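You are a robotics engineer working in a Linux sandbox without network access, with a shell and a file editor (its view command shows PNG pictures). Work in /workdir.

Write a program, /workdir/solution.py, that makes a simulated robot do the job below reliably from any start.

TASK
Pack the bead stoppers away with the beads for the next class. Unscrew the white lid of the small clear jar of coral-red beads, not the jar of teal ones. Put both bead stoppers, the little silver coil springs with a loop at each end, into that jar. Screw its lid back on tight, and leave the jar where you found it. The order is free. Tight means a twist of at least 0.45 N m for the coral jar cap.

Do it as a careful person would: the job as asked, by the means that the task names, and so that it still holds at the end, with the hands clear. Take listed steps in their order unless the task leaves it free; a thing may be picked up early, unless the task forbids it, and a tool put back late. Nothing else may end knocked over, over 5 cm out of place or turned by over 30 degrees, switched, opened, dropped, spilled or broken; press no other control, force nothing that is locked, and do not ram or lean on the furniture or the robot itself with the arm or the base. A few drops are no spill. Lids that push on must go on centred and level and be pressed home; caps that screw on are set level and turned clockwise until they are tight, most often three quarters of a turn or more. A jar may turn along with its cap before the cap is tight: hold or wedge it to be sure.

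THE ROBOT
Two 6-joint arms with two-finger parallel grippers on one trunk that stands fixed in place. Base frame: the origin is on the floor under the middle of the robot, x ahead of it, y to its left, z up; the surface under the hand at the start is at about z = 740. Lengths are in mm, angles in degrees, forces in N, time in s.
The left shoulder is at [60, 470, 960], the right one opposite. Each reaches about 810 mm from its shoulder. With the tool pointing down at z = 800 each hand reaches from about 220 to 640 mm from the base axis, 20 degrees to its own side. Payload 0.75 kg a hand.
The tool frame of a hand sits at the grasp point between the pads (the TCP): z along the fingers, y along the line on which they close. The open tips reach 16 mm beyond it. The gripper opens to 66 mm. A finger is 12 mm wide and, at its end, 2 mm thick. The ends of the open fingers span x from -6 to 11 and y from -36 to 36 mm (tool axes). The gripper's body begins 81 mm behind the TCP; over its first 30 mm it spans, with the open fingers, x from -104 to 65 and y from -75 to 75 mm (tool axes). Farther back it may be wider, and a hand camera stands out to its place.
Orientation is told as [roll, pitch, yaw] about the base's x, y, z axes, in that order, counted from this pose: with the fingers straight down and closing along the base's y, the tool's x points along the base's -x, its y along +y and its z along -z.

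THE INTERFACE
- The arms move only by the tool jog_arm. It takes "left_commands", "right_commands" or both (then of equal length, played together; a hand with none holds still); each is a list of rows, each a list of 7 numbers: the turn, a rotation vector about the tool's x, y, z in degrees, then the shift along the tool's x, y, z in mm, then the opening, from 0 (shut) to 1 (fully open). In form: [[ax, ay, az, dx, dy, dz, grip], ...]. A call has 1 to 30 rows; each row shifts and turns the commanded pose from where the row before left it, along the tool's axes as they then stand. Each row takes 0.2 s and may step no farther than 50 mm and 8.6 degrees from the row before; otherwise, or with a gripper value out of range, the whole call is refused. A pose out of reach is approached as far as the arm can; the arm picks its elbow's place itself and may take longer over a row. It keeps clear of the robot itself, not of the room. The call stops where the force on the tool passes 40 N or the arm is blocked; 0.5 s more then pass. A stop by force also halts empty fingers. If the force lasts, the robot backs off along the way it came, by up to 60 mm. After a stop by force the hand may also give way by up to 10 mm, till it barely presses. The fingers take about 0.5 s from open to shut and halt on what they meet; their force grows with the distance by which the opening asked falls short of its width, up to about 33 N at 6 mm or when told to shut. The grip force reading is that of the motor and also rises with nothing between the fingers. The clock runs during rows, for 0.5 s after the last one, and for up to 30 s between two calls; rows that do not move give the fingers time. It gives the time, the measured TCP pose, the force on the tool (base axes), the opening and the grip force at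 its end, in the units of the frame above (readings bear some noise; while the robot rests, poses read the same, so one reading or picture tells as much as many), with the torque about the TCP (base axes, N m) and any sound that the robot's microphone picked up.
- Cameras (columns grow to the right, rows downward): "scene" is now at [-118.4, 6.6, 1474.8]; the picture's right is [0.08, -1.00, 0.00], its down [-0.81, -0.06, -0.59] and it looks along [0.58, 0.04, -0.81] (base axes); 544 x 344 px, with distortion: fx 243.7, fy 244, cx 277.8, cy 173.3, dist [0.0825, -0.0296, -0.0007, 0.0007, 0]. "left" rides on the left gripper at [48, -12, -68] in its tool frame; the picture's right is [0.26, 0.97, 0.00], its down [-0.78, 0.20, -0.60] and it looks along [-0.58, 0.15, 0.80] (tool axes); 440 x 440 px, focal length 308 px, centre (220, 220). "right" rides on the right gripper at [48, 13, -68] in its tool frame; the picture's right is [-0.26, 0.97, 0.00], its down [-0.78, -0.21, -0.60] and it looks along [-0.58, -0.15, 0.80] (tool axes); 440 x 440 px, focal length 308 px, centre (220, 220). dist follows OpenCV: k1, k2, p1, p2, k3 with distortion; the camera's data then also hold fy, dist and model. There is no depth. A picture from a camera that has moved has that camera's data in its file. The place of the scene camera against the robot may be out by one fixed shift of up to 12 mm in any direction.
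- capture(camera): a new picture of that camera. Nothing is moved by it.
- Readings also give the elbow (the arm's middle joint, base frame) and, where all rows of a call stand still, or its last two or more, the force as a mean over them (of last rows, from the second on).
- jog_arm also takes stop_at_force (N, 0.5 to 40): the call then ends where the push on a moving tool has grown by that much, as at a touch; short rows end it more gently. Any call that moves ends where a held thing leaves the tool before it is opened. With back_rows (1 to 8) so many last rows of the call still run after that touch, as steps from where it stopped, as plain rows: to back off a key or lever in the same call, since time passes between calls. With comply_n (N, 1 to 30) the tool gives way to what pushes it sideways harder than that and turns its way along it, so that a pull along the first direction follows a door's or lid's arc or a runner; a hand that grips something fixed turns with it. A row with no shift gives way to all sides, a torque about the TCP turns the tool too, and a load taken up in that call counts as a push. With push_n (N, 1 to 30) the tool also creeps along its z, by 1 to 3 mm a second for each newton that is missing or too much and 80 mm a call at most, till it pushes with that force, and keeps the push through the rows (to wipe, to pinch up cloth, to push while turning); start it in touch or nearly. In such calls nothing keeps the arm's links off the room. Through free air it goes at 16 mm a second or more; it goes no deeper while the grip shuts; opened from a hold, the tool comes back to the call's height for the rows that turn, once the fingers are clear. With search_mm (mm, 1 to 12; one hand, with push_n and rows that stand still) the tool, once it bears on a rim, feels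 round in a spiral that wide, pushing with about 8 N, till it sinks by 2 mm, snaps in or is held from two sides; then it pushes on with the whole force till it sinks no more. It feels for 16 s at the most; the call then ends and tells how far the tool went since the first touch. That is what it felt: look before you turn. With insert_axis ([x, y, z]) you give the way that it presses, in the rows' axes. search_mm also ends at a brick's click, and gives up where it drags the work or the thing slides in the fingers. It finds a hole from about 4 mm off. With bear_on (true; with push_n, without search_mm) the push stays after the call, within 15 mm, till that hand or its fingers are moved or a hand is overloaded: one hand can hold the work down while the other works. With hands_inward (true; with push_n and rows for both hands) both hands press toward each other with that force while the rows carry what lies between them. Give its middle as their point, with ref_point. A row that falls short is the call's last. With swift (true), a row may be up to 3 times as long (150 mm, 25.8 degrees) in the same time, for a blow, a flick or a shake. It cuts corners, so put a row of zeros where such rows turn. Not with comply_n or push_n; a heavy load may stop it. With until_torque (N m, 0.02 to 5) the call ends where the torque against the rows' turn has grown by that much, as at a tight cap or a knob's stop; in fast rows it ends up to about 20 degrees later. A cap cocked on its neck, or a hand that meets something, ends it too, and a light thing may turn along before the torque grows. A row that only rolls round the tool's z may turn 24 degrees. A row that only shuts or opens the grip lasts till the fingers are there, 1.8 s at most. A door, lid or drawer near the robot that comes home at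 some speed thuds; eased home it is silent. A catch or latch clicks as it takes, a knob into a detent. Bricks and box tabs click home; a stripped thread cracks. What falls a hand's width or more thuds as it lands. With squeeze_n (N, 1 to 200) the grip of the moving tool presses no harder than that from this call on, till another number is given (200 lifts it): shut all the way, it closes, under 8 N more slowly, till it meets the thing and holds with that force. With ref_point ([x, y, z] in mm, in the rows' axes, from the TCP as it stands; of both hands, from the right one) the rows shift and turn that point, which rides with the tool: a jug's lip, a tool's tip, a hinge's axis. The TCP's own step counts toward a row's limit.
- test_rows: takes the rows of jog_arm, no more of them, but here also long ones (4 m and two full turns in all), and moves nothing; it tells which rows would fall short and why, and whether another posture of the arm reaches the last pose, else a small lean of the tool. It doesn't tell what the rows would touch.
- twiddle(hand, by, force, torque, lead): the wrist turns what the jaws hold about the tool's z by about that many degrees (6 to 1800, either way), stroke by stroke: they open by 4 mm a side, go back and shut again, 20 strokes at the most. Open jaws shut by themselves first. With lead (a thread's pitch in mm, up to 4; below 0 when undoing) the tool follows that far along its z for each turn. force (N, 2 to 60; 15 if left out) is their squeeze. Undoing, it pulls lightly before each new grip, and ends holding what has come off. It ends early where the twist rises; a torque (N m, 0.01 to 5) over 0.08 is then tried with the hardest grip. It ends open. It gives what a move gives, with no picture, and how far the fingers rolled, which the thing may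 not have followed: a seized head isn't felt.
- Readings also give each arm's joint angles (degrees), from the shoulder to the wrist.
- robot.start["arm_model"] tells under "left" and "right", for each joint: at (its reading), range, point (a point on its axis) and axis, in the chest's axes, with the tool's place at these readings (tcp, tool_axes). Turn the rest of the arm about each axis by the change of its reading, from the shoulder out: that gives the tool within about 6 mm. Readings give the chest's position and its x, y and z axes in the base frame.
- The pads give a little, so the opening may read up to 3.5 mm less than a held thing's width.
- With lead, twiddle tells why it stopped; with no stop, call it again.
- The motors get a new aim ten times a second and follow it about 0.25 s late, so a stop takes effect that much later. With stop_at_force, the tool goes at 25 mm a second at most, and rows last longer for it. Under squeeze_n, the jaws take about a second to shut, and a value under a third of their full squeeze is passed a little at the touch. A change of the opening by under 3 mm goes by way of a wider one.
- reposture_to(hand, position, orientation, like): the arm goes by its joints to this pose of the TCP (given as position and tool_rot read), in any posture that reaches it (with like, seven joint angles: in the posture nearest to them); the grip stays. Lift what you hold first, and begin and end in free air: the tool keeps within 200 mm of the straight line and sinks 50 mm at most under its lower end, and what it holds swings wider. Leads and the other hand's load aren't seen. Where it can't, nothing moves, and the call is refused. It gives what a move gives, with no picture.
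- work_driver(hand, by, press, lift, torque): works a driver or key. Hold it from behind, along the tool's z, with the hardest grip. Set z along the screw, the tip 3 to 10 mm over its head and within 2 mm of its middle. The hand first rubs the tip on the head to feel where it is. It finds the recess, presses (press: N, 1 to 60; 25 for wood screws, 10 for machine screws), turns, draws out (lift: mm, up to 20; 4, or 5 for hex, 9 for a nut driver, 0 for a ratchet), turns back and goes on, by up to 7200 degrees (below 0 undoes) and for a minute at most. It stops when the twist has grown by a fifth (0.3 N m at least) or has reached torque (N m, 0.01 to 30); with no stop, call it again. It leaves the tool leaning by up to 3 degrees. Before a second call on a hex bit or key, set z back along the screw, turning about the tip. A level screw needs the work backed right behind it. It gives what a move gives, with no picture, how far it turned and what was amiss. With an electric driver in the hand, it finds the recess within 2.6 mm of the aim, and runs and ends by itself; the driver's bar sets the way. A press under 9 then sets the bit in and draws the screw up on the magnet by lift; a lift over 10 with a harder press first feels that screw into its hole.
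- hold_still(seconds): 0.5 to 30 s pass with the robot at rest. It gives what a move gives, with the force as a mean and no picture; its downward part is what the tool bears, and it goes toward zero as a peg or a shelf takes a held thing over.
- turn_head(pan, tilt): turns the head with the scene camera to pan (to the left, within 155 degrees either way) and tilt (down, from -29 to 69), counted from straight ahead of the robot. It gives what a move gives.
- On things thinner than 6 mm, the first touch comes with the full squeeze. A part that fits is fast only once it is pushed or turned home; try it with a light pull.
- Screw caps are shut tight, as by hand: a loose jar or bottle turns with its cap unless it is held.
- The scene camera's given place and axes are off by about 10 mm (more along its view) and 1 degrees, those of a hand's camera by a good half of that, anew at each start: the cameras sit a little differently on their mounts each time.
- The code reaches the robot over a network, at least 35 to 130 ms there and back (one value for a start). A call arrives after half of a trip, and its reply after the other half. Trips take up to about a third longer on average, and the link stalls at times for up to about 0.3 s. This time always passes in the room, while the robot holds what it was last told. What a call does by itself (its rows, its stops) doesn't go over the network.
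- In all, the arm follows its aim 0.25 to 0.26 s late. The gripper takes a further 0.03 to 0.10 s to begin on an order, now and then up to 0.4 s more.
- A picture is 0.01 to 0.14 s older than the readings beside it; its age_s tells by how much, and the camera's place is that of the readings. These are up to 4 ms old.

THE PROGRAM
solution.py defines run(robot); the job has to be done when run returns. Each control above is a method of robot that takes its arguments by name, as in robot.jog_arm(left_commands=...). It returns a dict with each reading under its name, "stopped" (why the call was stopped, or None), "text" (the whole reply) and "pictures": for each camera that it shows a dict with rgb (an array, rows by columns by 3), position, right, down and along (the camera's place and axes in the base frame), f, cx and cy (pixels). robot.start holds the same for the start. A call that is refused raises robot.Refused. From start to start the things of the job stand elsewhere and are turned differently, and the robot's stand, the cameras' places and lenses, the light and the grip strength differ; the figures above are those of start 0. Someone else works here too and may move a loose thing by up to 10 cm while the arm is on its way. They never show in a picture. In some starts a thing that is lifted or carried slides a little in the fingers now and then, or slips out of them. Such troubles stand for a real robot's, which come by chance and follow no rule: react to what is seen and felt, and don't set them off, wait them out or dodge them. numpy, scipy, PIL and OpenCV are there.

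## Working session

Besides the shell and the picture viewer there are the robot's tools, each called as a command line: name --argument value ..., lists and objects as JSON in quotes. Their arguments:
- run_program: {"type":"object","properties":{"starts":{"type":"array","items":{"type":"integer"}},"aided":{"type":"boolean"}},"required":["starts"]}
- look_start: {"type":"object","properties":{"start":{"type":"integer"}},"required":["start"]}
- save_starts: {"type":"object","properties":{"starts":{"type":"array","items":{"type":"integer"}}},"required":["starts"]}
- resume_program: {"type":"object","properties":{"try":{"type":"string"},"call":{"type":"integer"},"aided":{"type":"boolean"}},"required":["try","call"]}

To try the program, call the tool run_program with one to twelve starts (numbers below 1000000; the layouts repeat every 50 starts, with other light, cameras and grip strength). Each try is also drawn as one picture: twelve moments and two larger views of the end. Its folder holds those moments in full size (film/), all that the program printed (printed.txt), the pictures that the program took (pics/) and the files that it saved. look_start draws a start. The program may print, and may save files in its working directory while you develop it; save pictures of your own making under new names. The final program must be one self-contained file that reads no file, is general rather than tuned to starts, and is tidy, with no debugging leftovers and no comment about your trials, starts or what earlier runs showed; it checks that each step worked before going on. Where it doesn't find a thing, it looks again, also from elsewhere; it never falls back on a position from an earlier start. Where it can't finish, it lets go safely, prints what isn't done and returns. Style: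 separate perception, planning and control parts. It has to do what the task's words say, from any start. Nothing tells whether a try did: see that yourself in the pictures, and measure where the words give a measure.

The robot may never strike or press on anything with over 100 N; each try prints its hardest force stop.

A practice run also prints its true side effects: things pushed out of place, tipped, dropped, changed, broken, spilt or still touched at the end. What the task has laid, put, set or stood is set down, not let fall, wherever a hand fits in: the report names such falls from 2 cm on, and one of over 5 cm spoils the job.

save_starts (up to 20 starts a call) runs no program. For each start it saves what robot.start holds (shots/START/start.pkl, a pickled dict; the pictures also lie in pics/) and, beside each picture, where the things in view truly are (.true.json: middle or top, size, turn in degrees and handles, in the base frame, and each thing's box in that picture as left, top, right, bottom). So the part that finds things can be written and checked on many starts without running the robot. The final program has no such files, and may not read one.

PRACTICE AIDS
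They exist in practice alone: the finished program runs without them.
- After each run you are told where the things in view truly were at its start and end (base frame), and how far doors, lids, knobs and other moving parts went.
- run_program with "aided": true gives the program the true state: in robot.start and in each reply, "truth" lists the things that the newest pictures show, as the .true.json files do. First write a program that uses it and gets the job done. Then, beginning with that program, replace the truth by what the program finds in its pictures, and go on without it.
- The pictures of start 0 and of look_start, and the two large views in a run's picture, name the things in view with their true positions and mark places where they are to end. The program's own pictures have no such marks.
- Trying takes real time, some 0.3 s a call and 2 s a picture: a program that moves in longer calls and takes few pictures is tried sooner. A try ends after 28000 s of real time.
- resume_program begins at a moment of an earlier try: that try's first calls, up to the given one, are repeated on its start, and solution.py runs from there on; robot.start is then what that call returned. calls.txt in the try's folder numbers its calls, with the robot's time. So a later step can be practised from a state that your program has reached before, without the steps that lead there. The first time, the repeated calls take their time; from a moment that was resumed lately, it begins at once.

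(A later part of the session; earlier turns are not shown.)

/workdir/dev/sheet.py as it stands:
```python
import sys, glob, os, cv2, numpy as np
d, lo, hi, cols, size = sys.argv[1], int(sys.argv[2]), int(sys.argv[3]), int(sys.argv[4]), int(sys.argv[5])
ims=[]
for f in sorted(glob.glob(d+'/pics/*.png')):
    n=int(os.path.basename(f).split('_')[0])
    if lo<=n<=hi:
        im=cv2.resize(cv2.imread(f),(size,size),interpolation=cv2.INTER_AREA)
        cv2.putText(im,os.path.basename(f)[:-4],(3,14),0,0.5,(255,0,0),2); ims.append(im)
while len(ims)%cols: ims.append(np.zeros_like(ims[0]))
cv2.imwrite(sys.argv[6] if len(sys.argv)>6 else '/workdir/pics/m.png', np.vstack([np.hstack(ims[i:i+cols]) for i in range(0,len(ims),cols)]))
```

run_program --starts '[385,435,237,238,239,240,241,242,244,245,246,248]'

```text
start 385: the program ran to its end; ended at 356 s after 206 calls; force stops 0; side effects: none; picture: runs/069_start385/film.png
truly, at the start (base frame, mm): coral bead jar middle [400.0, -200.0, 836.0], turned -90.0 degrees; spring bead stopper middle [364.0, 71.0, 745.0], turned 128.0 degrees; spring bead stopper middle [457.0, -26.0, 745.0], turned 41.0 degrees; coral jar cap middle [400.0, -200.0, 869.0], turned -90.0 degrees; acrylic block middle [400.0, -200.0, 770.0], turned -90.0 degrees; silver band ring middle [550.0, 0.0, 742.0], turned -90.0 degrees; silver signet ring middle [550.0, -40.0, 744.0], turned -90.0 degrees; repair dish middle [590.0, 110.0, 752.0], turned -90.0 degrees
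truly, at the end (base frame, mm): coral bead jar middle [398.0, -201.0, 836.0], turned -86.0 degrees; spring bead stopper middle [402.0, -205.0, 841.0], turned 93.0 degrees; spring bead stopper middle [406.0, -189.0, 842.0], turned 142.0 degrees; coral jar cap middle [398.0, -201.0, 869.0], turned -13.0 degrees; acrylic block middle [400.0, -200.0, 770.0], turned -90.0 degrees; silver signet ring middle [550.0, -40.0, 744.0], turned -90.0 degrees; silver band ring middle [550.0, 0.0, 742.0], turned -90.0 degrees; oval resin pendant middle [580.0, -220.0, 742.0], turned -90.0 degrees; round resin pendant middle [580.0, -160.0, 742.0], turned -90.0 degrees; tool drawer middle [454.0, 42.0, 637.0], slid to 0.0 (shut 0.0, open 340.0); silver bangle middle [620.0, -20.0, 743.0], turned -90.0 degrees; repair dish middle [590.0, 110.0, 752.0], turned -90.0 degrees; hand mirror middle [635.0, -365.0, 746.0], turned 0.0 degrees; cleaner start key middle [714.0, 44.0, 783.0], slid to -0.0 (shut 0.0, open 2.0); lamp timer key middle [810.0, -210.0, 826.0], slid to -0.0 (shut 0.0, open 2.0); packing drawer middle [454.0, -487.0, 637.0], slid to 0.0 (shut 0.0, open 340.0)
truly, parts that move: tool drawer slides from 0 (shut) to 340 (open) mm: 0 at the start, 0 to 0 on the way, 0 at the end; cleaner start key slides from 0 (shut) to 2 (open) mm: -0 at the start, -0 to -0 on the way, -0 at the end; packing drawer slides from 0 (shut) to 340 (open) mm: 0 at the start, 0 to 0 on the way, 0 at the end; lamp timer key slides from 0 (shut) to 2 (open) mm: -0 at the start, -0 to -0 on the way, -0 at the end; lamp tray slides from 0 (shut) to 100 (open) mm: 0 at the start, 0 to 0 on the way, 0 at the end; turntable key slides from 0 (shut) to 2 (open) mm: -0 at the start, -0 to -0 on the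 way, -0 at the end; 25 dollar key slides from 0 (shut) to 2 (open) mm: -0 at the start, -0 to -0 on the way, -0 at the end; 50 dollar key slides from 0 (shut) to 2 (open) mm: -0 at the start, -0 to -0 on the way, -0 at the end
Both stoppers are in the jar and its lid is tight.

start 435: the program ran to its end; ended at 350 s after 219 calls; force stops 0; side effects: none; picture: runs/069_start435/film.png
truly, at the start (base frame, mm): coral bead jar middle [400.0, -200.0, 836.0], turned -90.0 degrees; spring bead stopper middle [364.0, 71.0, 745.0], turned 128.0 degrees; spring bead stopper middle [457.0, -26.0, 745.0], turned 41.0 degrees; coral jar cap middle [400.0, -200.0, 869.0], turned -90.0 degrees; acrylic block middle [400.0, -200.0, 770.0], turned -90.0 degrees; silver band ring middle [550.0, 0.0, 742.0], turned -90.0 degrees; silver signet ring middle [550.0, -40.0, 744.0], turned -90.0 degrees; repair dish middle [590.0, 110.0, 752.0], turned -90.0 degrees
truly, at the end (base frame, mm): coral bead jar middle [398.0, -203.0, 836.0], turned -90.0 degrees; spring bead stopper middle [399.0, -209.0, 839.0], turned 107.0 degrees; spring bead stopper middle [408.0, -194.0, 841.0], turned 125.0 degrees; coral jar cap middle [398.0, -203.0, 869.0], turned -23.0 degrees; acrylic block middle [400.0, -200.0, 770.0], turned -90.0 degrees; silver signet ring middle [550.0, -40.0, 744.0], turned -90.0 degrees; silver band ring middle [550.0, 0.0, 742.0], turned -90.0 degrees; oval resin pendant middle [580.0, -220.0, 742.0], turned -90.0 degrees; round resin pendant middle [580.0, -160.0, 742.0], turned -90.0 degrees; tool drawer middle [454.0, 42.0, 637.0], slid to 0.0 (shut 0.0, open 340.0); silver bangle middle [620.0, -20.0, 743.0], turned -90.0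 degrees; repair dish middle [590.0, 110.0, 752.0], turned -90.0 degrees; hand mirror middle [635.0, -365.0, 746.0], turned 0.0 degrees; cleaner start key middle [714.0, 44.0, 783.0], slid to -0.0 (shut 0.0, open 2.0); lamp timer key middle [810.0, -210.0, 826.0], slid to -0.0 (shut 0.0, open 2.0); packing drawer middle [454.0, -487.0, 637.0], slid to 0.0 (shut 0.0, open 340.0)
truly, parts that move: tool drawer slides from 0 (shut) to 340 (open) mm: 0 at the start, 0 to 0 on the way, 0 at the end; packing drawer slides from 0 (shut) to 340 (open) mm: 0 at the start, 0 to 0 on the way, 0 at the end; lamp timer key slides from 0 (shut) to 2 (open) mm: -0 at the start, -0 to -0 on the way, -0 at the end; lamp tray slides from 0 (shut) to 100 (open) mm: 0 at the start, 0 to 0 on the way, 0 at the end; cleaner start key slides from 0 (shut) to 2 (open) mm: -0 at the start, -0 to -0 on the way, -0 at the end; turntable key slides from 0 (shut) to 2 (open) mm: -0 at the start, -0 to -0 on the way, -0 at the end; reader OK key slides from 0 (shut) to 2 (open) mm: -0 at the start, -0 to -0 on the way, -0 at the end; bead scale tare button slides from 0 (shut) to 2 (open) mm: -0 at the start, -0 to -0 on the way, -0 at the end
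Both stoppers are in the jar and its lid is tight.

start 237: the program ran to its end; ended at 388 s after 218 calls; force stops 0; side effects: none; picture: runs/069_start237/film.png
truly, at the start (base frame, mm): coral bead jar middle [450.0, -150.0, 836.0], turned -90.0 degrees; spring bead stopper middle [451.0, 30.0, 745.0], turned -173.0 degrees; spring bead stopper middle [537.0, 106.0, 745.0], turned 83.0 degrees; coral jar cap middle [450.0, -150.0, 869.0], turned -90.0 degrees; acrylic block middle [450.0, -150.0, 770.0], turned -90.0 degrees
truly, at the end (base frame, mm): coral bead jar middle [447.0, -150.0, 836.0], turned -84.0 degrees; spring bead stopper middle [451.0, -151.0, 835.0], turned 123.0 degrees; spring bead stopper middle [441.0, -156.0, 835.0], turned 128.0 degrees; coral jar cap middle [447.0, -150.0, 869.0], turned -21.0 degrees; acrylic block middle [450.0, -150.0, 770.0], turned -90.0 degrees; oval resin pendant middle [630.0, -170.0, 742.0], turned -90.0 degrees; round resin pendant middle [630.0, -110.0, 742.0], turned -90.0 degrees; tool drawer middle [504.0, 92.0, 637.0], slid to 0.0 (shut 0.0, open 340.0); silver bangle middle [670.0, 30.0, 743.0], turned -90.0 degrees; hand mirror middle [685.0, -315.0, 746.0], turned 0.0 degrees; repair dish middle [640.0, 160.0, 752.0], turned -90.0 degrees; packing drawer middle [504.0, -437.0, 637.0], slid to 0.0 (shut 0.0, open 340.0); lamp tray middle [865.0, -160.0, 759.0], slid to 0.0 (shut 0.0, open 100.0)
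truly, parts that move: tool drawer slides from 0 (shut) to 340 (open) mm: 0 at the start, 0 to 0 on the way, 0 at the end; cleaner start key slides from 0 (shut) to 2 (open) mm: -0 at the start, -0 to -0 on the way, -0 at the end; packing drawer slides from 0 (shut) to 340 (open) mm: 0 at the start, 0 to 0 on the way, 0 at the end; bead scale tare button slides from 0 (shut) to 2 (open) mm: -0 at the start, -0 to -0 on the way, -0 at the end; lamp timer key slides from 0 (shut) to 2 (open) mm: -0 at the start, -0 to -0 on the way, -0 at the end; lamp tray slides from 0 (shut) to 100 (open) mm: 0 at the start, 0 to 0 on the way, 0 at the end; turntable plate turns from 0 (shut) to 360 (open) degrees: -0 at the start, -0 to -0 on the way, -0 at the end; turntable key slides from 0 (shut) to 2 (open) mm: -0 at the start, -0 to -0 on the way, -0 at the end
Both stoppers are in the jar and its lid is tight.

start 238: the program ran to its end; ended at 376 s after 228 calls; force stops 0; side effects: none; picture: runs/069_start238/film.png
truly, at the start (base frame, mm): coral bead jar middle [450.0, -200.0, 836.0], turned -90.0 degrees; spring bead stopper middle [431.0, 85.0, 745.0], turned 102.0 degrees; spring bead stopper middle [484.0, 43.0, 745.0], turned -132.0 degrees; coral jar cap middle [450.0, -200.0, 869.0], turned -90.0 degrees; acrylic block middle [450.0, -200.0, 770.0], turned -90.0 degrees; oval resin pendant middle [630.0, -220.0, 742.0], turned -90.0 degrees; round resin pendant middle [630.0, -160.0, 742.0], turned -90.0 degrees; silver signet ring middle [600.0, -40.0, 744.0], turned -90.0 degrees; silver band ring middle [600.0, 0.0, 742.0], turned -90.0 degrees
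truly, at the end (base frame, mm): coral bead jar middle [452.0, -199.0, 836.0], turned -84.0 degrees; spring bead stopper middle [458.0, -205.0, 841.0], turned 92.0 degrees; spring bead stopper middle [439.0, -201.0, 839.0], turned -167.0 degrees; coral jar cap middle [452.0, -199.0, 869.0], turned -27.0 degrees; acrylic block middle [450.0, -200.0, 770.0], turned -90.0 degrees; silver signet ring middle [600.0, -40.0, 744.0], turned -90.0 degrees; oval resin pendant middle [630.0, -220.0, 742.0], turned -90.0 degrees; round resin pendant middle [630.0, -160.0, 742.0], turned -90.0 degrees; silver band ring middle [600.0, 0.0, 742.0], turned -90.0 degrees; tool drawer middle [504.0, 42.0, 637.0], slid to 0.0 (shut 0.0, open 340.0); silver bangle middle [670.0, -20.0, 743.0], turned -90.0 degrees; repair dish middle [640.0, 110.0, 752.0], turned -90.0 degrees; hand mirror middle [685.0, -365.0, 746.0], turned 0.0 degrees; cleaner start key middle [764.0, 44.0, 783.0], slid to -0.0 (shut 0.0, open 2.0); lamp timer key middle [860.0, -210.0, 826.0], slid to -0.0 (shut 0.0, open 2.0); packing drawer middle [504.0, -487.0, 637.0], slid to 0.0 (shut 0.0, open 340.0)
truly, parts that move: packing drawer slides from 0 (shut) to 340 (open) mm: 0 at the start, 0 to 0 on the way, 0 at the end; tool drawer slides from 0 (shut) to 340 (open) mm: 0 at the start, 0 to 0 on the way, 0 at the end; cleaner start key slides from 0 (shut) to 2 (open) mm: -0 at the start, -0 to -0 on the way, -0 at the end; lamp timer key slides from 0 (shut) to 2 (open) mm: -0 at the start, -0 to -0 on the way, -0 at the end; lamp tray slides from 0 (shut) to 100 (open) mm: 0 at the start, 0 to 0 on the way, 0 at the end; bead scale tare button slides from 0 (shut) to 2 (open) mm: -0 at the start, -0 to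 -0 on the way, -0 at the end; turntable key slides from 0 (shut) to 2 (open) mm: -0 at the start, -0 to -0 on the way, -0 at the end; reader OK key slides from 0 (shut) to 2 (open) mm: -0 at the start, -0 to -0 on the way, -0 at the end
Both stoppers are in the jar and its lid is tight.

start 239: the program ran to its end; ended at 294 s after 176 calls; force stops 0; side effects: none; picture: runs/069_start239/film.png
truly, at the start (base frame, mm): coral bead jar middle [350.0, -200.0, 836.0], turned -90.0 degrees; spring bead stopper middle [357.0, 103.0, 745.0], turned 91.0 degrees; spring bead stopper middle [410.0, 42.0, 745.0], turned 97.0 degrees; coral jar cap middle [350.0, -200.0, 869.0], turned -90.0 degrees; acrylic block middle [350.0, -200.0, 770.0], turned -90.0 degrees; hand mirror middle [585.0, -365.0, 746.0], turned 0.0 degrees; oval resin pendant middle [530.0, -220.0, 742.0], turned -90.0 degrees; silver band ring middle [500.0, 0.0, 742.0], turned -90.0 degrees; bead scale tare button middle [499.0, -615.0, 759.0], slid to -0.0 (shut 0.0, open 2.0); silver signet ring middle [500.0, -40.0, 744.0], turned -90.0 degrees; bead scale middle [585.0, -560.0, 749.0], turned -90.0 degrees; round resin pendant middle [530.0, -160.0, 742.0], turned -90.0 degrees; repair dish middle [540.0, 110.0, 752.0], turned -90.0 degrees; silver bangle middle [570.0, -20.0, 743.0], turned -90.0 degrees; turntable key middle [736.0, -440.0, 763.0], slid to -0.0 (shut 0.0, open 2.0); lamp timer key middle [760.0, -210.0, 826.0], slid to -0.0 (shut 0.0, open 2.0)
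truly, at the end (base frame, mm): coral bead jar middle [351.0, -201.0, 836.0], turned -91.0 degrees; spring bead stopper middle [350.0, -205.0, 836.0], turned 111.0 degrees; spring bead stopper middle [338.0, -202.0, 835.0], turned 89.0 degrees; coral jar cap middle [351.0, -201.0, 869.0], turned -28.0 degrees; acrylic block middle [350.0, -200.0, 770.0], turned -90.0 degrees; oval resin pendant middle [530.0, -220.0, 742.0], turned -90.0 degrees; round resin pendant middle [530.0, -160.0, 742.0], turned -90.0 degrees; silver bangle middle [570.0, -20.0, 743.0], turned -90.0 degrees; repair dish middle [540.0, 110.0, 752.0], turned -90.0 degrees; hand mirror middle [585.0, -365.0, 746.0], turned 0.0 degrees; bead dish middle [515.0, 260.0, 757.0], turned -90.0 degrees
truly, parts that move: bead scale tare button slides from 0 (shut) to 2 (open) mm: -0 at the start, -0 to -0 on the way, -0 at the end; turntable key slides from 0 (shut) to 2 (open) mm: -0 at the start, -0 to -0 on the way, -0 at the end; lamp timer key slides from 0 (shut) to 2 (open) mm: -0 at the start, -0 to -0 on the way, -0 at the end; 10 dollar key slides from 0 (shut) to 2 (open) mm: -0 at the start, -0 to -0 on the way, -0 at the end; lamp tray slides from 0 (shut) to 100 (open) mm: 0 at the start, 0 to 0 on the way, 0 at the end; cleaner start key slides from 0 (shut) to 2 (open) mm: -0 at the start, -0 to -0 on the way, -0 at the end; turntable plate turns from 0 (shut) to 360 (open) degrees: -0 at the start, -0 to -0 on the way, -0 at the end; cleaner lid turns from 0 (shut) to 100 (open) degrees: -0 at the start, -0 to -0 on the way, -0 at the end
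Both stoppers are in the jar and its lid is tight.

start 240: the program ran to its end; ended at 322 s after 191 calls; force stops 0; side effects: none; picture: runs/069_start240/film.png
truly, at the start (base frame, mm): coral bead jar middle [350.0, -150.0, 836.0], turned -90.0 degrees; spring bead stopper middle [359.0, 180.0, 745.0], turned -123.0 degrees; spring bead stopper middle [393.0, 49.0, 745.0], turned -171.0 degrees; coral jar cap middle [350.0, -150.0, 869.0], turned -90.0 degrees; acrylic block middle [350.0, -150.0, 770.0], turned -90.0 degrees; oval resin pendant middle [530.0, -170.0, 742.0], turned -90.0 degrees; round resin pendant middle [530.0, -110.0, 742.0], turned -90.0 degrees; silver band ring middle [500.0, 50.0, 742.0], turned -90.0 degrees; silver signet ring middle [500.0, 10.0, 744.0], turned -90.0 degrees; repair dish middle [540.0, 160.0, 752.0], turned -90.0 degrees; silver bangle middle [570.0, 30.0, 743.0], turned -90.0 degrees
truly, at the end (base frame, mm): coral bead jar middle [351.0, -151.0, 836.0], turned -90.0 degrees; spring bead stopper middle [342.0, -160.0, 841.0], turned -50.0 degrees; spring bead stopper middle [351.0, -154.0, 837.0], turned 106.0 degrees; coral jar cap middle [351.0, -151.0, 869.0], turned -29.0 degrees; acrylic block middle [350.0, -150.0, 770.0], turned -90.0 degrees; oval resin pendant middle [530.0, -170.0, 742.0], turned -90.0 degrees; round resin pendant middle [530.0, -110.0, 742.0], turned -90.0 degrees; silver bangle middle [570.0, 30.0, 743.0], turned -90.0 degrees; repair dish middle [540.0, 160.0, 752.0], turned -90.0 degrees; hand mirror middle [585.0, -315.0, 746.0], turned 0.0 degrees; bead dish middle [515.0, 310.0, 757.0], turned -90.0 degrees
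truly, parts that move: 10 dollar key slides from 0 (shut) to 2 (open) mm: -0 at the start, -0 to -0 on the way, -0 at the end; turntable key slides from 0 (shut) to 2 (open) mm: -0 at the start, -0 to -0 on the way, -0 at the end; 25 dollar key slides from 0 (shut) to 2 (open) mm: -0 at the start, -0 to -0 on the way, -0 at the end; bead scale tare button slides from 0 (shut) to 2 (open) mm: -0 at the start, -0 to -0 on the way, -0 at the end; lamp timer key slides from 0 (shut) to 2 (open) mm: -0 at the start, -0 to -0 on the way, -0 at the end; 50 dollar key slides from 0 (shut) to 2 (open) mm: -0 at the start, -0 to -0 on the way, -0 at the end; lamp tray slides from 0 (shut) to 100 (open) mm: 0 at the start, 0 to 0 on the way, 0 at the end; cleaner start key slides from 0 (shut) to 2 (open) mm: -0 at the start, -0 to -0 on the way, -0 at the end
Both stoppers are in the jar and its lid is tight.

start 241: the program ran to its end; ended at 322 s after 191 calls; force stops 0; side effects: none; picture: runs/069_start241/film.png
truly, at the start (base frame, mm): coral bead jar middle [450.0, -150.0, 836.0], turned -90.0 degrees; spring bead stopper middle [330.0, 30.0, 745.0], turned -178.0 degrees; spring bead stopper middle [498.0, 82.0, 745.0], turned -80.0 degrees; coral jar cap middle [450.0, -150.0, 869.0], turned -90.0 degrees; acrylic block middle [450.0, -150.0, 770.0], turned -90.0 degrees; silver band ring middle [600.0, 50.0, 742.0], turned -90.0 degrees; silver signet ring middle [600.0, 10.0, 744.0], turned -90.0 degrees
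truly, at the end (base frame, mm): coral bead jar middle [452.0, -151.0, 836.0], turned -84.0 degrees; spring bead stopper middle [452.0, -154.0, 833.0], turned 108.0 degrees; spring bead stopper middle [442.0, -157.0, 835.0], turned -61.0 degrees; coral jar cap middle [452.0, -151.0, 869.0], turned -17.0 degrees; acrylic block middle [450.0, -150.0, 770.0], turned -90.0 degrees; oval resin pendant middle [630.0, -170.0, 742.0], turned -90.0 degrees; round resin pendant middle [630.0, -110.0, 742.0], turned -90.0 degrees; tool drawer middle [504.0, 92.0, 637.0], slid to 0.0 (shut 0.0, open 340.0); silver bangle middle [670.0, 30.0, 743.0], turned -90.0 degrees; repair dish middle [640.0, 160.0, 752.0], turned -90.0 degrees; hand mirror middle [685.0, -315.0, 746.0], turned 0.0 degrees; packing drawer middle [504.0, -437.0, 637.0], slid to 0.0 (shut 0.0, open 340.0)
truly, parts that move: tool drawer slides from 0 (shut) to 340 (open) mm: 0 at the start, 0 to 0 on the way, 0 at the end; packing drawer slides from 0 (shut) to 340 (open) mm: 0 at the start, 0 to 0 on the way, 0 at the end; lamp timer key slides from 0 (shut) to 2 (open) mm: -0 at the start, -0 to -0 on the way, -0 at the end; bead scale tare button slides from 0 (shut) to 2 (open) mm: -0 at the start, -0 to -0 on the way, -0 at the end; lamp tray slides from 0 (shut) to 100 (open) mm: 0 at the start, 0 to 0 on the way, 0 at the end; cleaner start key slides from 0 (shut) to 2 (open) mm: -0 at the start, -0 to -0 on the way, -0 at the end; reader OK key slides from 0 (shut) to 2 (open) mm: -0 at the start, -0 to -0 on the way, -0 at the end; turntable key slides from 0 (shut) to 2 (open) mm: -0 at the start, -0 to -0 on the way, -0 at the end
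Both stoppers are in the jar and its lid is tight.

start 242: the program ran to its end; ended at 288 s after 171 calls; force stops 0; side effects: none; picture: runs/069_start242/film.png
truly, at the start (base frame, mm): coral bead jar middle [400.0, -200.0, 836.0], turned -90.0 degrees; spring bead stopper middle [387.0, 82.0, 745.0], turned 19.0 degrees; spring bead stopper middle [453.0, 89.0, 745.0], turned 131.0 degrees; coral jar cap middle [400.0, -200.0, 869.0], turned -90.0 degrees; acrylic block middle [400.0, -200.0, 770.0], turned -90.0 degrees; silver band ring middle [550.0, 0.0, 742.0], turned -90.0 degrees; silver signet ring middle [550.0, -40.0, 744.0], turned -90.0 degrees; repair dish middle [590.0, 110.0, 752.0], turned -90.0 degrees
truly, at the end (base frame, mm): coral bead jar middle [399.0, -200.0, 836.0], turned -89.0 degrees; spring bead stopper middle [390.0, -210.0, 833.0], turned -54.0 degrees; spring bead stopper middle [404.0, -203.0, 840.0], turned 130.0 degrees; coral jar cap middle [399.0, -200.0, 869.0], turned -26.0 degrees; acrylic block middle [400.0, -200.0, 770.0], turned -90.0 degrees; oval resin pendant middle [580.0, -220.0, 742.0], turned -90.0 degrees; round resin pendant middle [580.0, -160.0, 742.0], turned -90.0 degrees; tool drawer middle [454.0, 42.0, 637.0], slid to 0.0 (shut 0.0, open 340.0); silver bangle middle [620.0, -20.0, 743.0], turned -90.0 degrees; repair dish middle [590.0, 110.0, 752.0], turned -90.0 degrees; hand mirror middle [635.0, -365.0, 746.0], turned 0.0 degrees; bead dish middle [565.0, 260.0, 757.0], turned -90.0 degrees; packing drawer middle [454.0, -487.0, 637.0], slid to 0.0 (shut 0.0, open 340.0)
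truly, parts that move: tool drawer slides from 0 (shut) to 340 (open) mm: 0 at the start, 0 to 0 on the way, 0 at the end; cleaner start key slides from 0 (shut) to 2 (open) mm: -0 at the start, -0 to -0 on the way, -0 at the end; packing drawer slides from 0 (shut) to 340 (open) mm: 0 at the start, 0 to 0 on the way, 0 at the end; lamp timer key slides from 0 (shut) to 2 (open) mm: -0 at the start, -0 to -0 on the way, -0 at the end; lamp tray slides from 0 (shut) to 100 (open) mm: 0 at the start, 0 to 0 on the way, 0 at the end; turntable plate turns from 0 (shut) to 360 (open) degrees: -0 at the start, -0 to -0 on the way, -0 at the end; turntable key slides from 0 (shut) to 2 (open) mm: -0 at the start, -0 to -0 on the way, -0 at the end
Both stoppers are in the jar and its lid is tight.

start 244: the program ran to its end; ended at 390 s after 219 calls; force stops 0; side effects: none; picture: runs/069_start244/film.png
truly, at the start (base frame, mm): coral bead jar middle [350.0, -100.0, 836.0], turned -90.0 degrees; spring bead stopper middle [356.0, 206.0, 745.0], turned 80.0 degrees; spring bead stopper middle [394.0, 118.0, 745.0], turned -44.0 degrees; coral jar cap middle [350.0, -100.0, 869.0], turned -90.0 degrees; acrylic block middle [350.0, -100.0, 770.0], turned -90.0 degrees; silver band ring middle [500.0, 100.0, 742.0], turned -90.0 degrees; silver signet ring middle [500.0, 60.0, 744.0], turned -90.0 degrees; repair dish middle [540.0, 210.0, 752.0], turned -90.0 degrees; silver bangle middle [570.0, 80.0, 743.0], turned -90.0 degrees; round resin pendant middle [530.0, -60.0, 742.0], turned -90.0 degrees; bead dish middle [515.0, 360.0, 757.0], turned -90.0 degrees; oval resin pendant middle [530.0, -120.0, 742.0], turned -90.0 degrees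; cleaner start key middle [664.0, 144.0, 783.0], slid to -0.0 (shut 0.0, open 2.0)
truly, at the end (base frame, mm): coral bead jar middle [349.0, -100.0, 836.0], turned -88.0 degrees; spring bead stopper middle [362.0, -96.0, 837.0], turned 119.0 degrees; spring bead stopper middle [347.0, -104.0, 835.0], turned -67.0 degrees; coral jar cap middle [349.0, -100.0, 869.0], turned -43.0 degrees; acrylic block middle [350.0, -100.0, 770.0], turned -90.0 degrees; silver signet ring middle [500.0, 60.0, 744.0], turned -90.0 degrees; oval resin pendant middle [530.0, -120.0, 742.0], turned -90.0 degrees; round resin pendant middle [530.0, -60.0, 742.0], turned -90.0 degrees; silver bangle middle [570.0, 80.0, 743.0], turned -90.0 degrees; repair dish middle [540.0, 210.0, 752.0], turned -90.0 degrees; hand mirror middle [585.0, -265.0, 746.0], turned 0.0 degrees; lamp timer key middle [760.0, -110.0, 826.0], slid to -0.0 (shut 0.0, open 2.0); bead dish middle [515.0, 360.0, 757.0], turned -90.0 degrees
truly, parts that move: cleaner start key slides from 0 (shut) to 2 (open) mm: -0 at the start, -0 to -0 on the way, -0 at the end; bead scale tare button slides from 0 (shut) to 2 (open) mm: -0 at the start, -0 to -0 on the way, -0 at the end; turntable key slides from 0 (shut) to 2 (open) mm: -0 at the start, -0 to -0 on the way, -0 at the end; lamp timer key slides from 0 (shut) to 2 (open) mm: -0 at the start, -0 to -0 on the way, -0 at the end; 10 dollar key slides from 0 (shut) to 2 (open) mm: -0 at the start, -0 to -0 on the way, -0 at the end; lamp tray slides from 0 (shut) to 100 (open) mm: 0 at the start, 0 to 0 on the way, 0 at the end; turntable plate turns from 0 (shut) to 360 (open) degrees: -0 at the start, -0 to -0 on the way, -0 at the end; cleaner lid turns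 from 0 (shut) to 100 (open) degrees: -0 at the start, -0 to -0 on the way, -0 at the end
Both stoppers are in the jar and its lid is tight.

start 245: the program ran to its end; ended at 319 s after 192 calls; force stops 0; side effects: none; picture: runs/069_start245/film.png
truly, at the start (base frame, mm): coral bead jar middle [350.0, -150.0, 836.0], turned -90.0 degrees; spring bead stopper middle [317.0, 99.0, 745.0], turned -121.0 degrees; spring bead stopper middle [392.0, 146.0, 745.0], turned -178.0 degrees; coral jar cap middle [350.0, -150.0, 869.0], turned -90.0 degrees; acrylic block middle [350.0, -150.0, 770.0], turned -90.0 degrees; silver band ring middle [500.0, 50.0, 742.0], turned -90.0 degrees; silver signet ring middle [500.0, 10.0, 744.0], turned -90.0 degrees; repair dish middle [540.0, 160.0, 752.0], turned -90.0 degrees; silver bangle middle [570.0, 30.0, 743.0], turned -90.0 degrees; round resin pendant middle [530.0, -110.0, 742.0], turned -90.0 degrees; oval resin pendant middle [530.0, -170.0, 742.0], turned -90.0 degrees
truly, at the end (base frame, mm): coral bead jar middle [352.0, -150.0, 836.0], turned -90.0 degrees; spring bead stopper middle [339.0, -158.0, 833.0], turned -72.0 degrees; spring bead stopper middle [355.0, -153.0, 835.0], turned 120.0 degrees; coral jar cap middle [352.0, -150.0, 869.0], turned -32.0 degrees; acrylic block middle [350.0, -150.0, 770.0], turned -90.0 degrees; silver signet ring middle [500.0, 10.0, 744.0], turned -90.0 degrees; silver band ring middle [500.0, 50.0, 742.0], turned -90.0 degrees; oval resin pendant middle [530.0, -170.0, 742.0], turned -90.0 degrees; round resin pendant middle [530.0, -110.0, 742.0], turned -90.0 degrees; silver bangle middle [570.0, 30.0, 743.0], turned -90.0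 degrees; repair dish middle [540.0, 160.0, 752.0], turned -90.0 degrees; hand mirror middle [585.0, -315.0, 746.0], turned 0.0 degrees; bead dish middle [515.0, 310.0, 757.0], turned -90.0 degrees
truly, parts that move: cleaner start key slides from 0 (shut) to 2 (open) mm: -0 at the start, -0 to -0 on the way, -0 at the end; bead scale tare button slides from 0 (shut) to 2 (open) mm: -0 at the start, -0 to -0 on the way, -0 at the end; lamp timer key slides from 0 (shut) to 2 (open) mm: -0 at the start, -0 to -0 on the way, -0 at the end; lamp tray slides from 0 (shut) to 100 (open) mm: 0 at the start, 0 to 0 on the way, 0 at the end; turntable plate turns from 0 (shut) to 360 (open) degrees: -0 at the start, -0 to -0 on the way, -0 at the end; turntable key slides from 0 (shut) to 2 (open) mm: -0 at the start, -0 to -0 on the way, -0 at the end
Both stoppers are in the jar and its lid is tight.

start 246: the program ran to its end; ended at 319 s after 193 calls; force stops 0; side effects: none; picture: runs/069_start246/film.png
truly, at the start (base frame, mm): coral bead jar middle [400.0, -200.0, 836.0], turned -90.0 degrees; spring bead stopper middle [292.0, 20.0, 745.0], turned 165.0 degrees; spring bead stopper middle [417.0, 56.0, 745.0], turned -17.0 degrees; coral jar cap middle [400.0, -200.0, 869.0], turned -90.0 degrees; acrylic block middle [400.0, -200.0, 770.0], turned -90.0 degrees; silver band ring middle [550.0, 0.0, 742.0], turned -90.0 degrees; silver signet ring middle [550.0, -40.0, 744.0], turned -90.0 degrees; repair dish middle [590.0, 110.0, 752.0], turned -90.0 degrees
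truly, at the end (base frame, mm): coral bead jar middle [401.0, -200.0, 836.0], turned -89.0 degrees; spring bead stopper middle [405.0, -191.0, 834.0], turned 155.0 degrees; spring bead stopper middle [401.0, -207.0, 839.0], turned -59.0 degrees; coral jar cap middle [401.0, -200.0, 869.0], turned -25.0 degrees; acrylic block middle [400.0, -200.0, 770.0], turned -90.0 degrees; oval resin pendant middle [580.0, -220.0, 742.0], turned -90.0 degrees; round resin pendant middle [580.0, -160.0, 742.0], turned -90.0 degrees; tool drawer middle [454.0, 42.0, 637.0], slid to 0.0 (shut 0.0, open 340.0); silver bangle middle [620.0, -20.0, 743.0], turned -90.0 degrees; repair dish middle [590.0, 110.0, 752.0], turned -90.0 degrees; hand mirror middle [635.0, -365.0, 746.0], turned 0.0 degrees; bead dish middle [565.0, 260.0, 757.0], turned -90.0 degrees; packing drawer middle [454.0, -487.0, 637.0], slid to 0.0 (shut 0.0, open 340.0)
truly, parts that move: tool drawer slides from 0 (shut) to 340 (open) mm: 0 at the start, 0 to 0 on the way, 0 at the end; cleaner start key slides from 0 (shut) to 2 (open) mm: -0 at the start, -0 to -0 on the way, -0 at the end; packing drawer slides from 0 (shut) to 340 (open) mm: 0 at the start, 0 to 0 on the way, 0 at the end; lamp timer key slides from 0 (shut) to 2 (open) mm: -0 at the start, -0 to -0 on the way, -0 at the end; bead scale tare button slides from 0 (shut) to 2 (open) mm: -0 at the start, -0 to -0 on the way, -0 at the end; lamp tray slides from 0 (shut) to 100 (open) mm: 0 at the start, 0 to 0 on the way, 0 at the end; turntable key slides from 0 (shut) to 2 (open) mm: -0 at the start, -0 to -0 on the way, -0 at the end; turntable plate turns from 0 (shut) to 360 (open) degrees: -0 at the start, -0 to -0 on the way, -0 at the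 end
Both stoppers are in the jar and its lid is tight.

start 248: the program ran to its end; ended at 296 s after 176 calls; force stops 0; side effects: none; picture: runs/069_start248/film.png
truly, at the start (base frame, mm): coral bead jar middle [400.0, -150.0, 836.0], turned -90.0 degrees; spring bead stopper middle [441.0, 157.0, 745.0], turned -99.0 degrees; spring bead stopper middle [493.0, 127.0, 745.0], turned 20.0 degrees; coral jar cap middle [400.0, -150.0, 869.0], turned -90.0 degrees; acrylic block middle [400.0, -150.0, 770.0], turned -90.0 degrees; silver band ring middle [550.0, 50.0, 742.0], turned -90.0 degrees; silver signet ring middle [550.0, 10.0, 744.0], turned -90.0 degrees; oval resin pendant middle [580.0, -170.0, 742.0], turned -90.0 degrees; round resin pendant middle [580.0, -110.0, 742.0], turned -90.0 degrees; repair dish middle [590.0, 160.0, 752.0], turned -90.0 degrees
truly, at the end (base frame, mm): coral bead jar middle [398.0, -153.0, 836.0], turned -88.0 degrees; spring bead stopper middle [398.0, -156.0, 835.0], turned -58.0 degrees; spring bead stopper middle [403.0, -146.0, 837.0], turned -49.0 degrees; coral jar cap middle [398.0, -153.0, 869.0], turned -30.0 degrees; acrylic block middle [400.0, -150.0, 770.0], turned -90.0 degrees; oval resin pendant middle [580.0, -170.0, 742.0], turned -90.0 degrees; round resin pendant middle [580.0, -110.0, 742.0], turned -90.0 degrees; tool drawer middle [454.0, 92.0, 637.0], slid to 0.0 (shut 0.0, open 340.0); silver bangle middle [620.0, 30.0, 743.0], turned -90.0 degrees; repair dish middle [590.0, 160.0, 752.0], turned -90.0 degrees; hand mirror middle [635.0, -315.0, 746.0], turned 0.0 degrees; packing drawer middle [454.0, -437.0, 637.0], slid to 0.0 (shut 0.0, open 340.0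); bead dish middle [565.0, 310.0, 757.0], turned -90.0 degrees
truly, parts that move: packing drawer slides from 0 (shut) to 340 (open) mm: 0 at the start, 0 to 0 on the way, 0 at the end; tool drawer slides from 0 (shut) to 340 (open) mm: 0 at the start, 0 to 0 on the way, 0 at the end; cleaner start key slides from 0 (shut) to 2 (open) mm: -0 at the start, -0 to -0 on the way, -0 at the end; bead scale tare button slides from 0 (shut) to 2 (open) mm: -0 at the start, -0 to -0 on the way, -0 at the end; lamp timer key slides from 0 (shut) to 2 (open) mm: -0 at the start, -0 to -0 on the way, -0 at the end; lamp tray slides from 0 (shut) to 100 (open) mm: 0 at the start, 0 to 0 on the way, 0 at the end; reader OK key slides from 0 (shut) to 2 (open) mm: -0 at the start, -0 to -0 on the way, -0 at the end; turntable key slides from 0 (shut) to 2 (open) mm: -0 at the start, -0 to -0 on the way, -0 at the end
Both stoppers are in the jar and its lid is tight.
```

```bash
cd /workdir; for d in runs/069_*; do echo "$d reposture $(grep -c reposture_to $d/calls.txt) calls $(wc -l < $d/calls.txt)"; done; ls runs/069_start244; tail -42 runs/069_start244/calls.txt | cut -c1-200
```

```text
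runs/069_start237 reposture 5 calls 218
runs/069_start238 reposture 4 calls 228
runs/069_start239 reposture 4 calls 176
runs/069_start240 reposture 4 calls 191
runs/069_start241 reposture 4 calls 191
runs/069_start242 reposture 4 calls 171
runs/069_start244 reposture 4 calls 219
runs/069_start245 reposture 4 calls 192
runs/069_start246 reposture 4 calls 193
runs/069_start248 reposture 4 calls 176
runs/069_start385 reposture 5 calls 206
runs/069_start435 reposture 4 calls 219
calls.txt
film
film.png
pics
printed.txt
solution.py
178 334.0 s jog_arm
179 335.8 s jog_arm
180 336.9 s jog_arm
181 338.3 s jog_arm
182 338.4 s capture
183 340.4 s jog_arm
184 341.9 s jog_arm
185 343.3 s jog_arm
186 344.7 s jog_arm
187 346.1 s jog_arm
188 347.6 s jog_arm
189 349.6 s jog_arm
190 349.7 s capture
191 351.5 s jog_arm
192 353.3 s jog_arm
193 360.3 s jog_arm
194 363.5 s jog_arm
195 364.4 s jog_arm
196 365.2 s jog_arm
197 366.0 s jog_arm
198 366.9 s jog_arm
199 367.0 s capture
200 368.1 s jog_arm
201 368.9 s jog_arm
202 369.7 s jog_arm
203 370.6 s jog_arm
204 371.4 s jog_arm
205 372.2 s jog_arm
206 373.0 s jog_arm
207 373.9 s jog_arm
208 374.7 s jog_arm
209 375.5 s jog_arm
210 376.4 s jog_arm
211 377.2 s jog_arm
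212 378.4 s jog_arm
213 380.4 s jog_arm
214 381.7 s jog_arm
215 384.1 s jog_arm
216 385.9 s jog_arm
217 386.1 s capture
218 387.5 s jog_arm
219 390.4 s jog_arm
```

View /workdir/runs/069_start385/film.png

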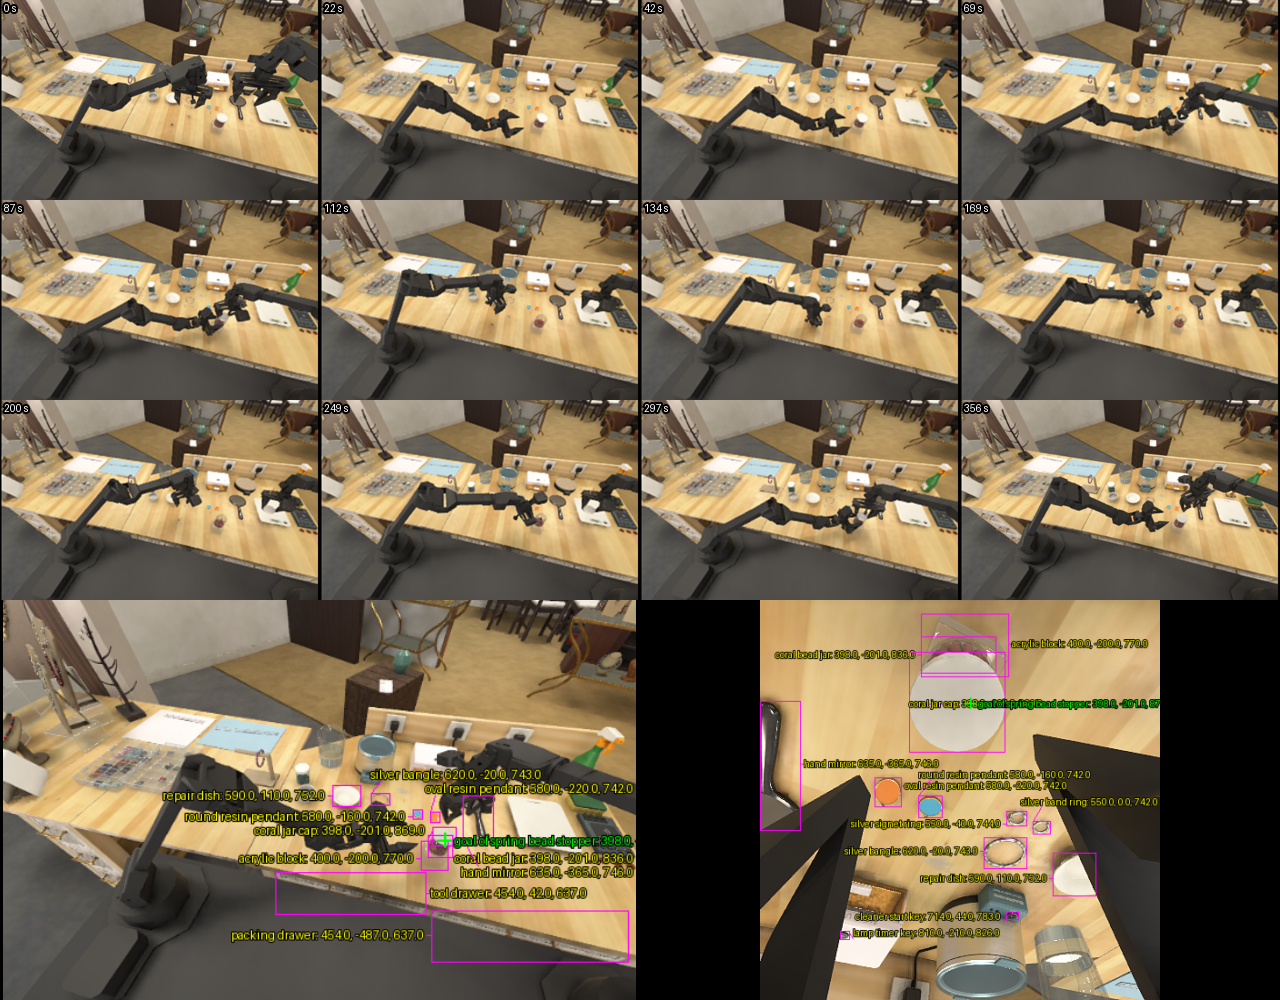

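```bash
cd /workdir; for s in 237 238 244 435; do ls runs/069_start$s/pics/*.png | wc -l; done; python3 dev/sheet.py runs/069_start244 60 219 8 200 pics/a.png; python3 dev/sheet.py runs/069_start237 60 219 8 200 pics/b.png;  python3 dev/sheet.py runs/069_start238 60 229 8 200 pics/c.png; ls runs/069_start244/pics | head -70 | tr '\n' ' '
```

```text
50
52
55
49
000_left.json 000_left.png 000_right.json 000_right.png 000_scene.json 000_scene.png 003_left.json 003_left.png 004_scene.json 004_scene.png 008_left.json 008_left.png 012_left.json 012_left.png 014_left.json 014_left.png 019_left.json 019_left.png 021_left.json 021_left.png 024_left.json 024_left.png 029_left.json 029_left.png 030_left.json 030_left.png 032_left.json 032_left.png 035_left.json 035_left.png 037_left.json 037_left.png 038_left.json 038_left.png 041_right.json 041_right.png 045_right.json 045_right.png 051_right.json 051_right.png 066_left.json 066_left.png 075_left.json 075_left.png 078_left.json 078_left.png 082_left.json 082_left.png 086_left.json 086_left.png 092_left.json 092_left.png 095_left.json 095_left.png 099_left.json 099_left.png 101_left.json 101_left.png 117_left.json 117_left.png 128_left.json 128_left.png 131_left.json 131_left.png 133_left.json 133_left.png 137_left.json 137_left.png 140_left.json 140_left.png 
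```

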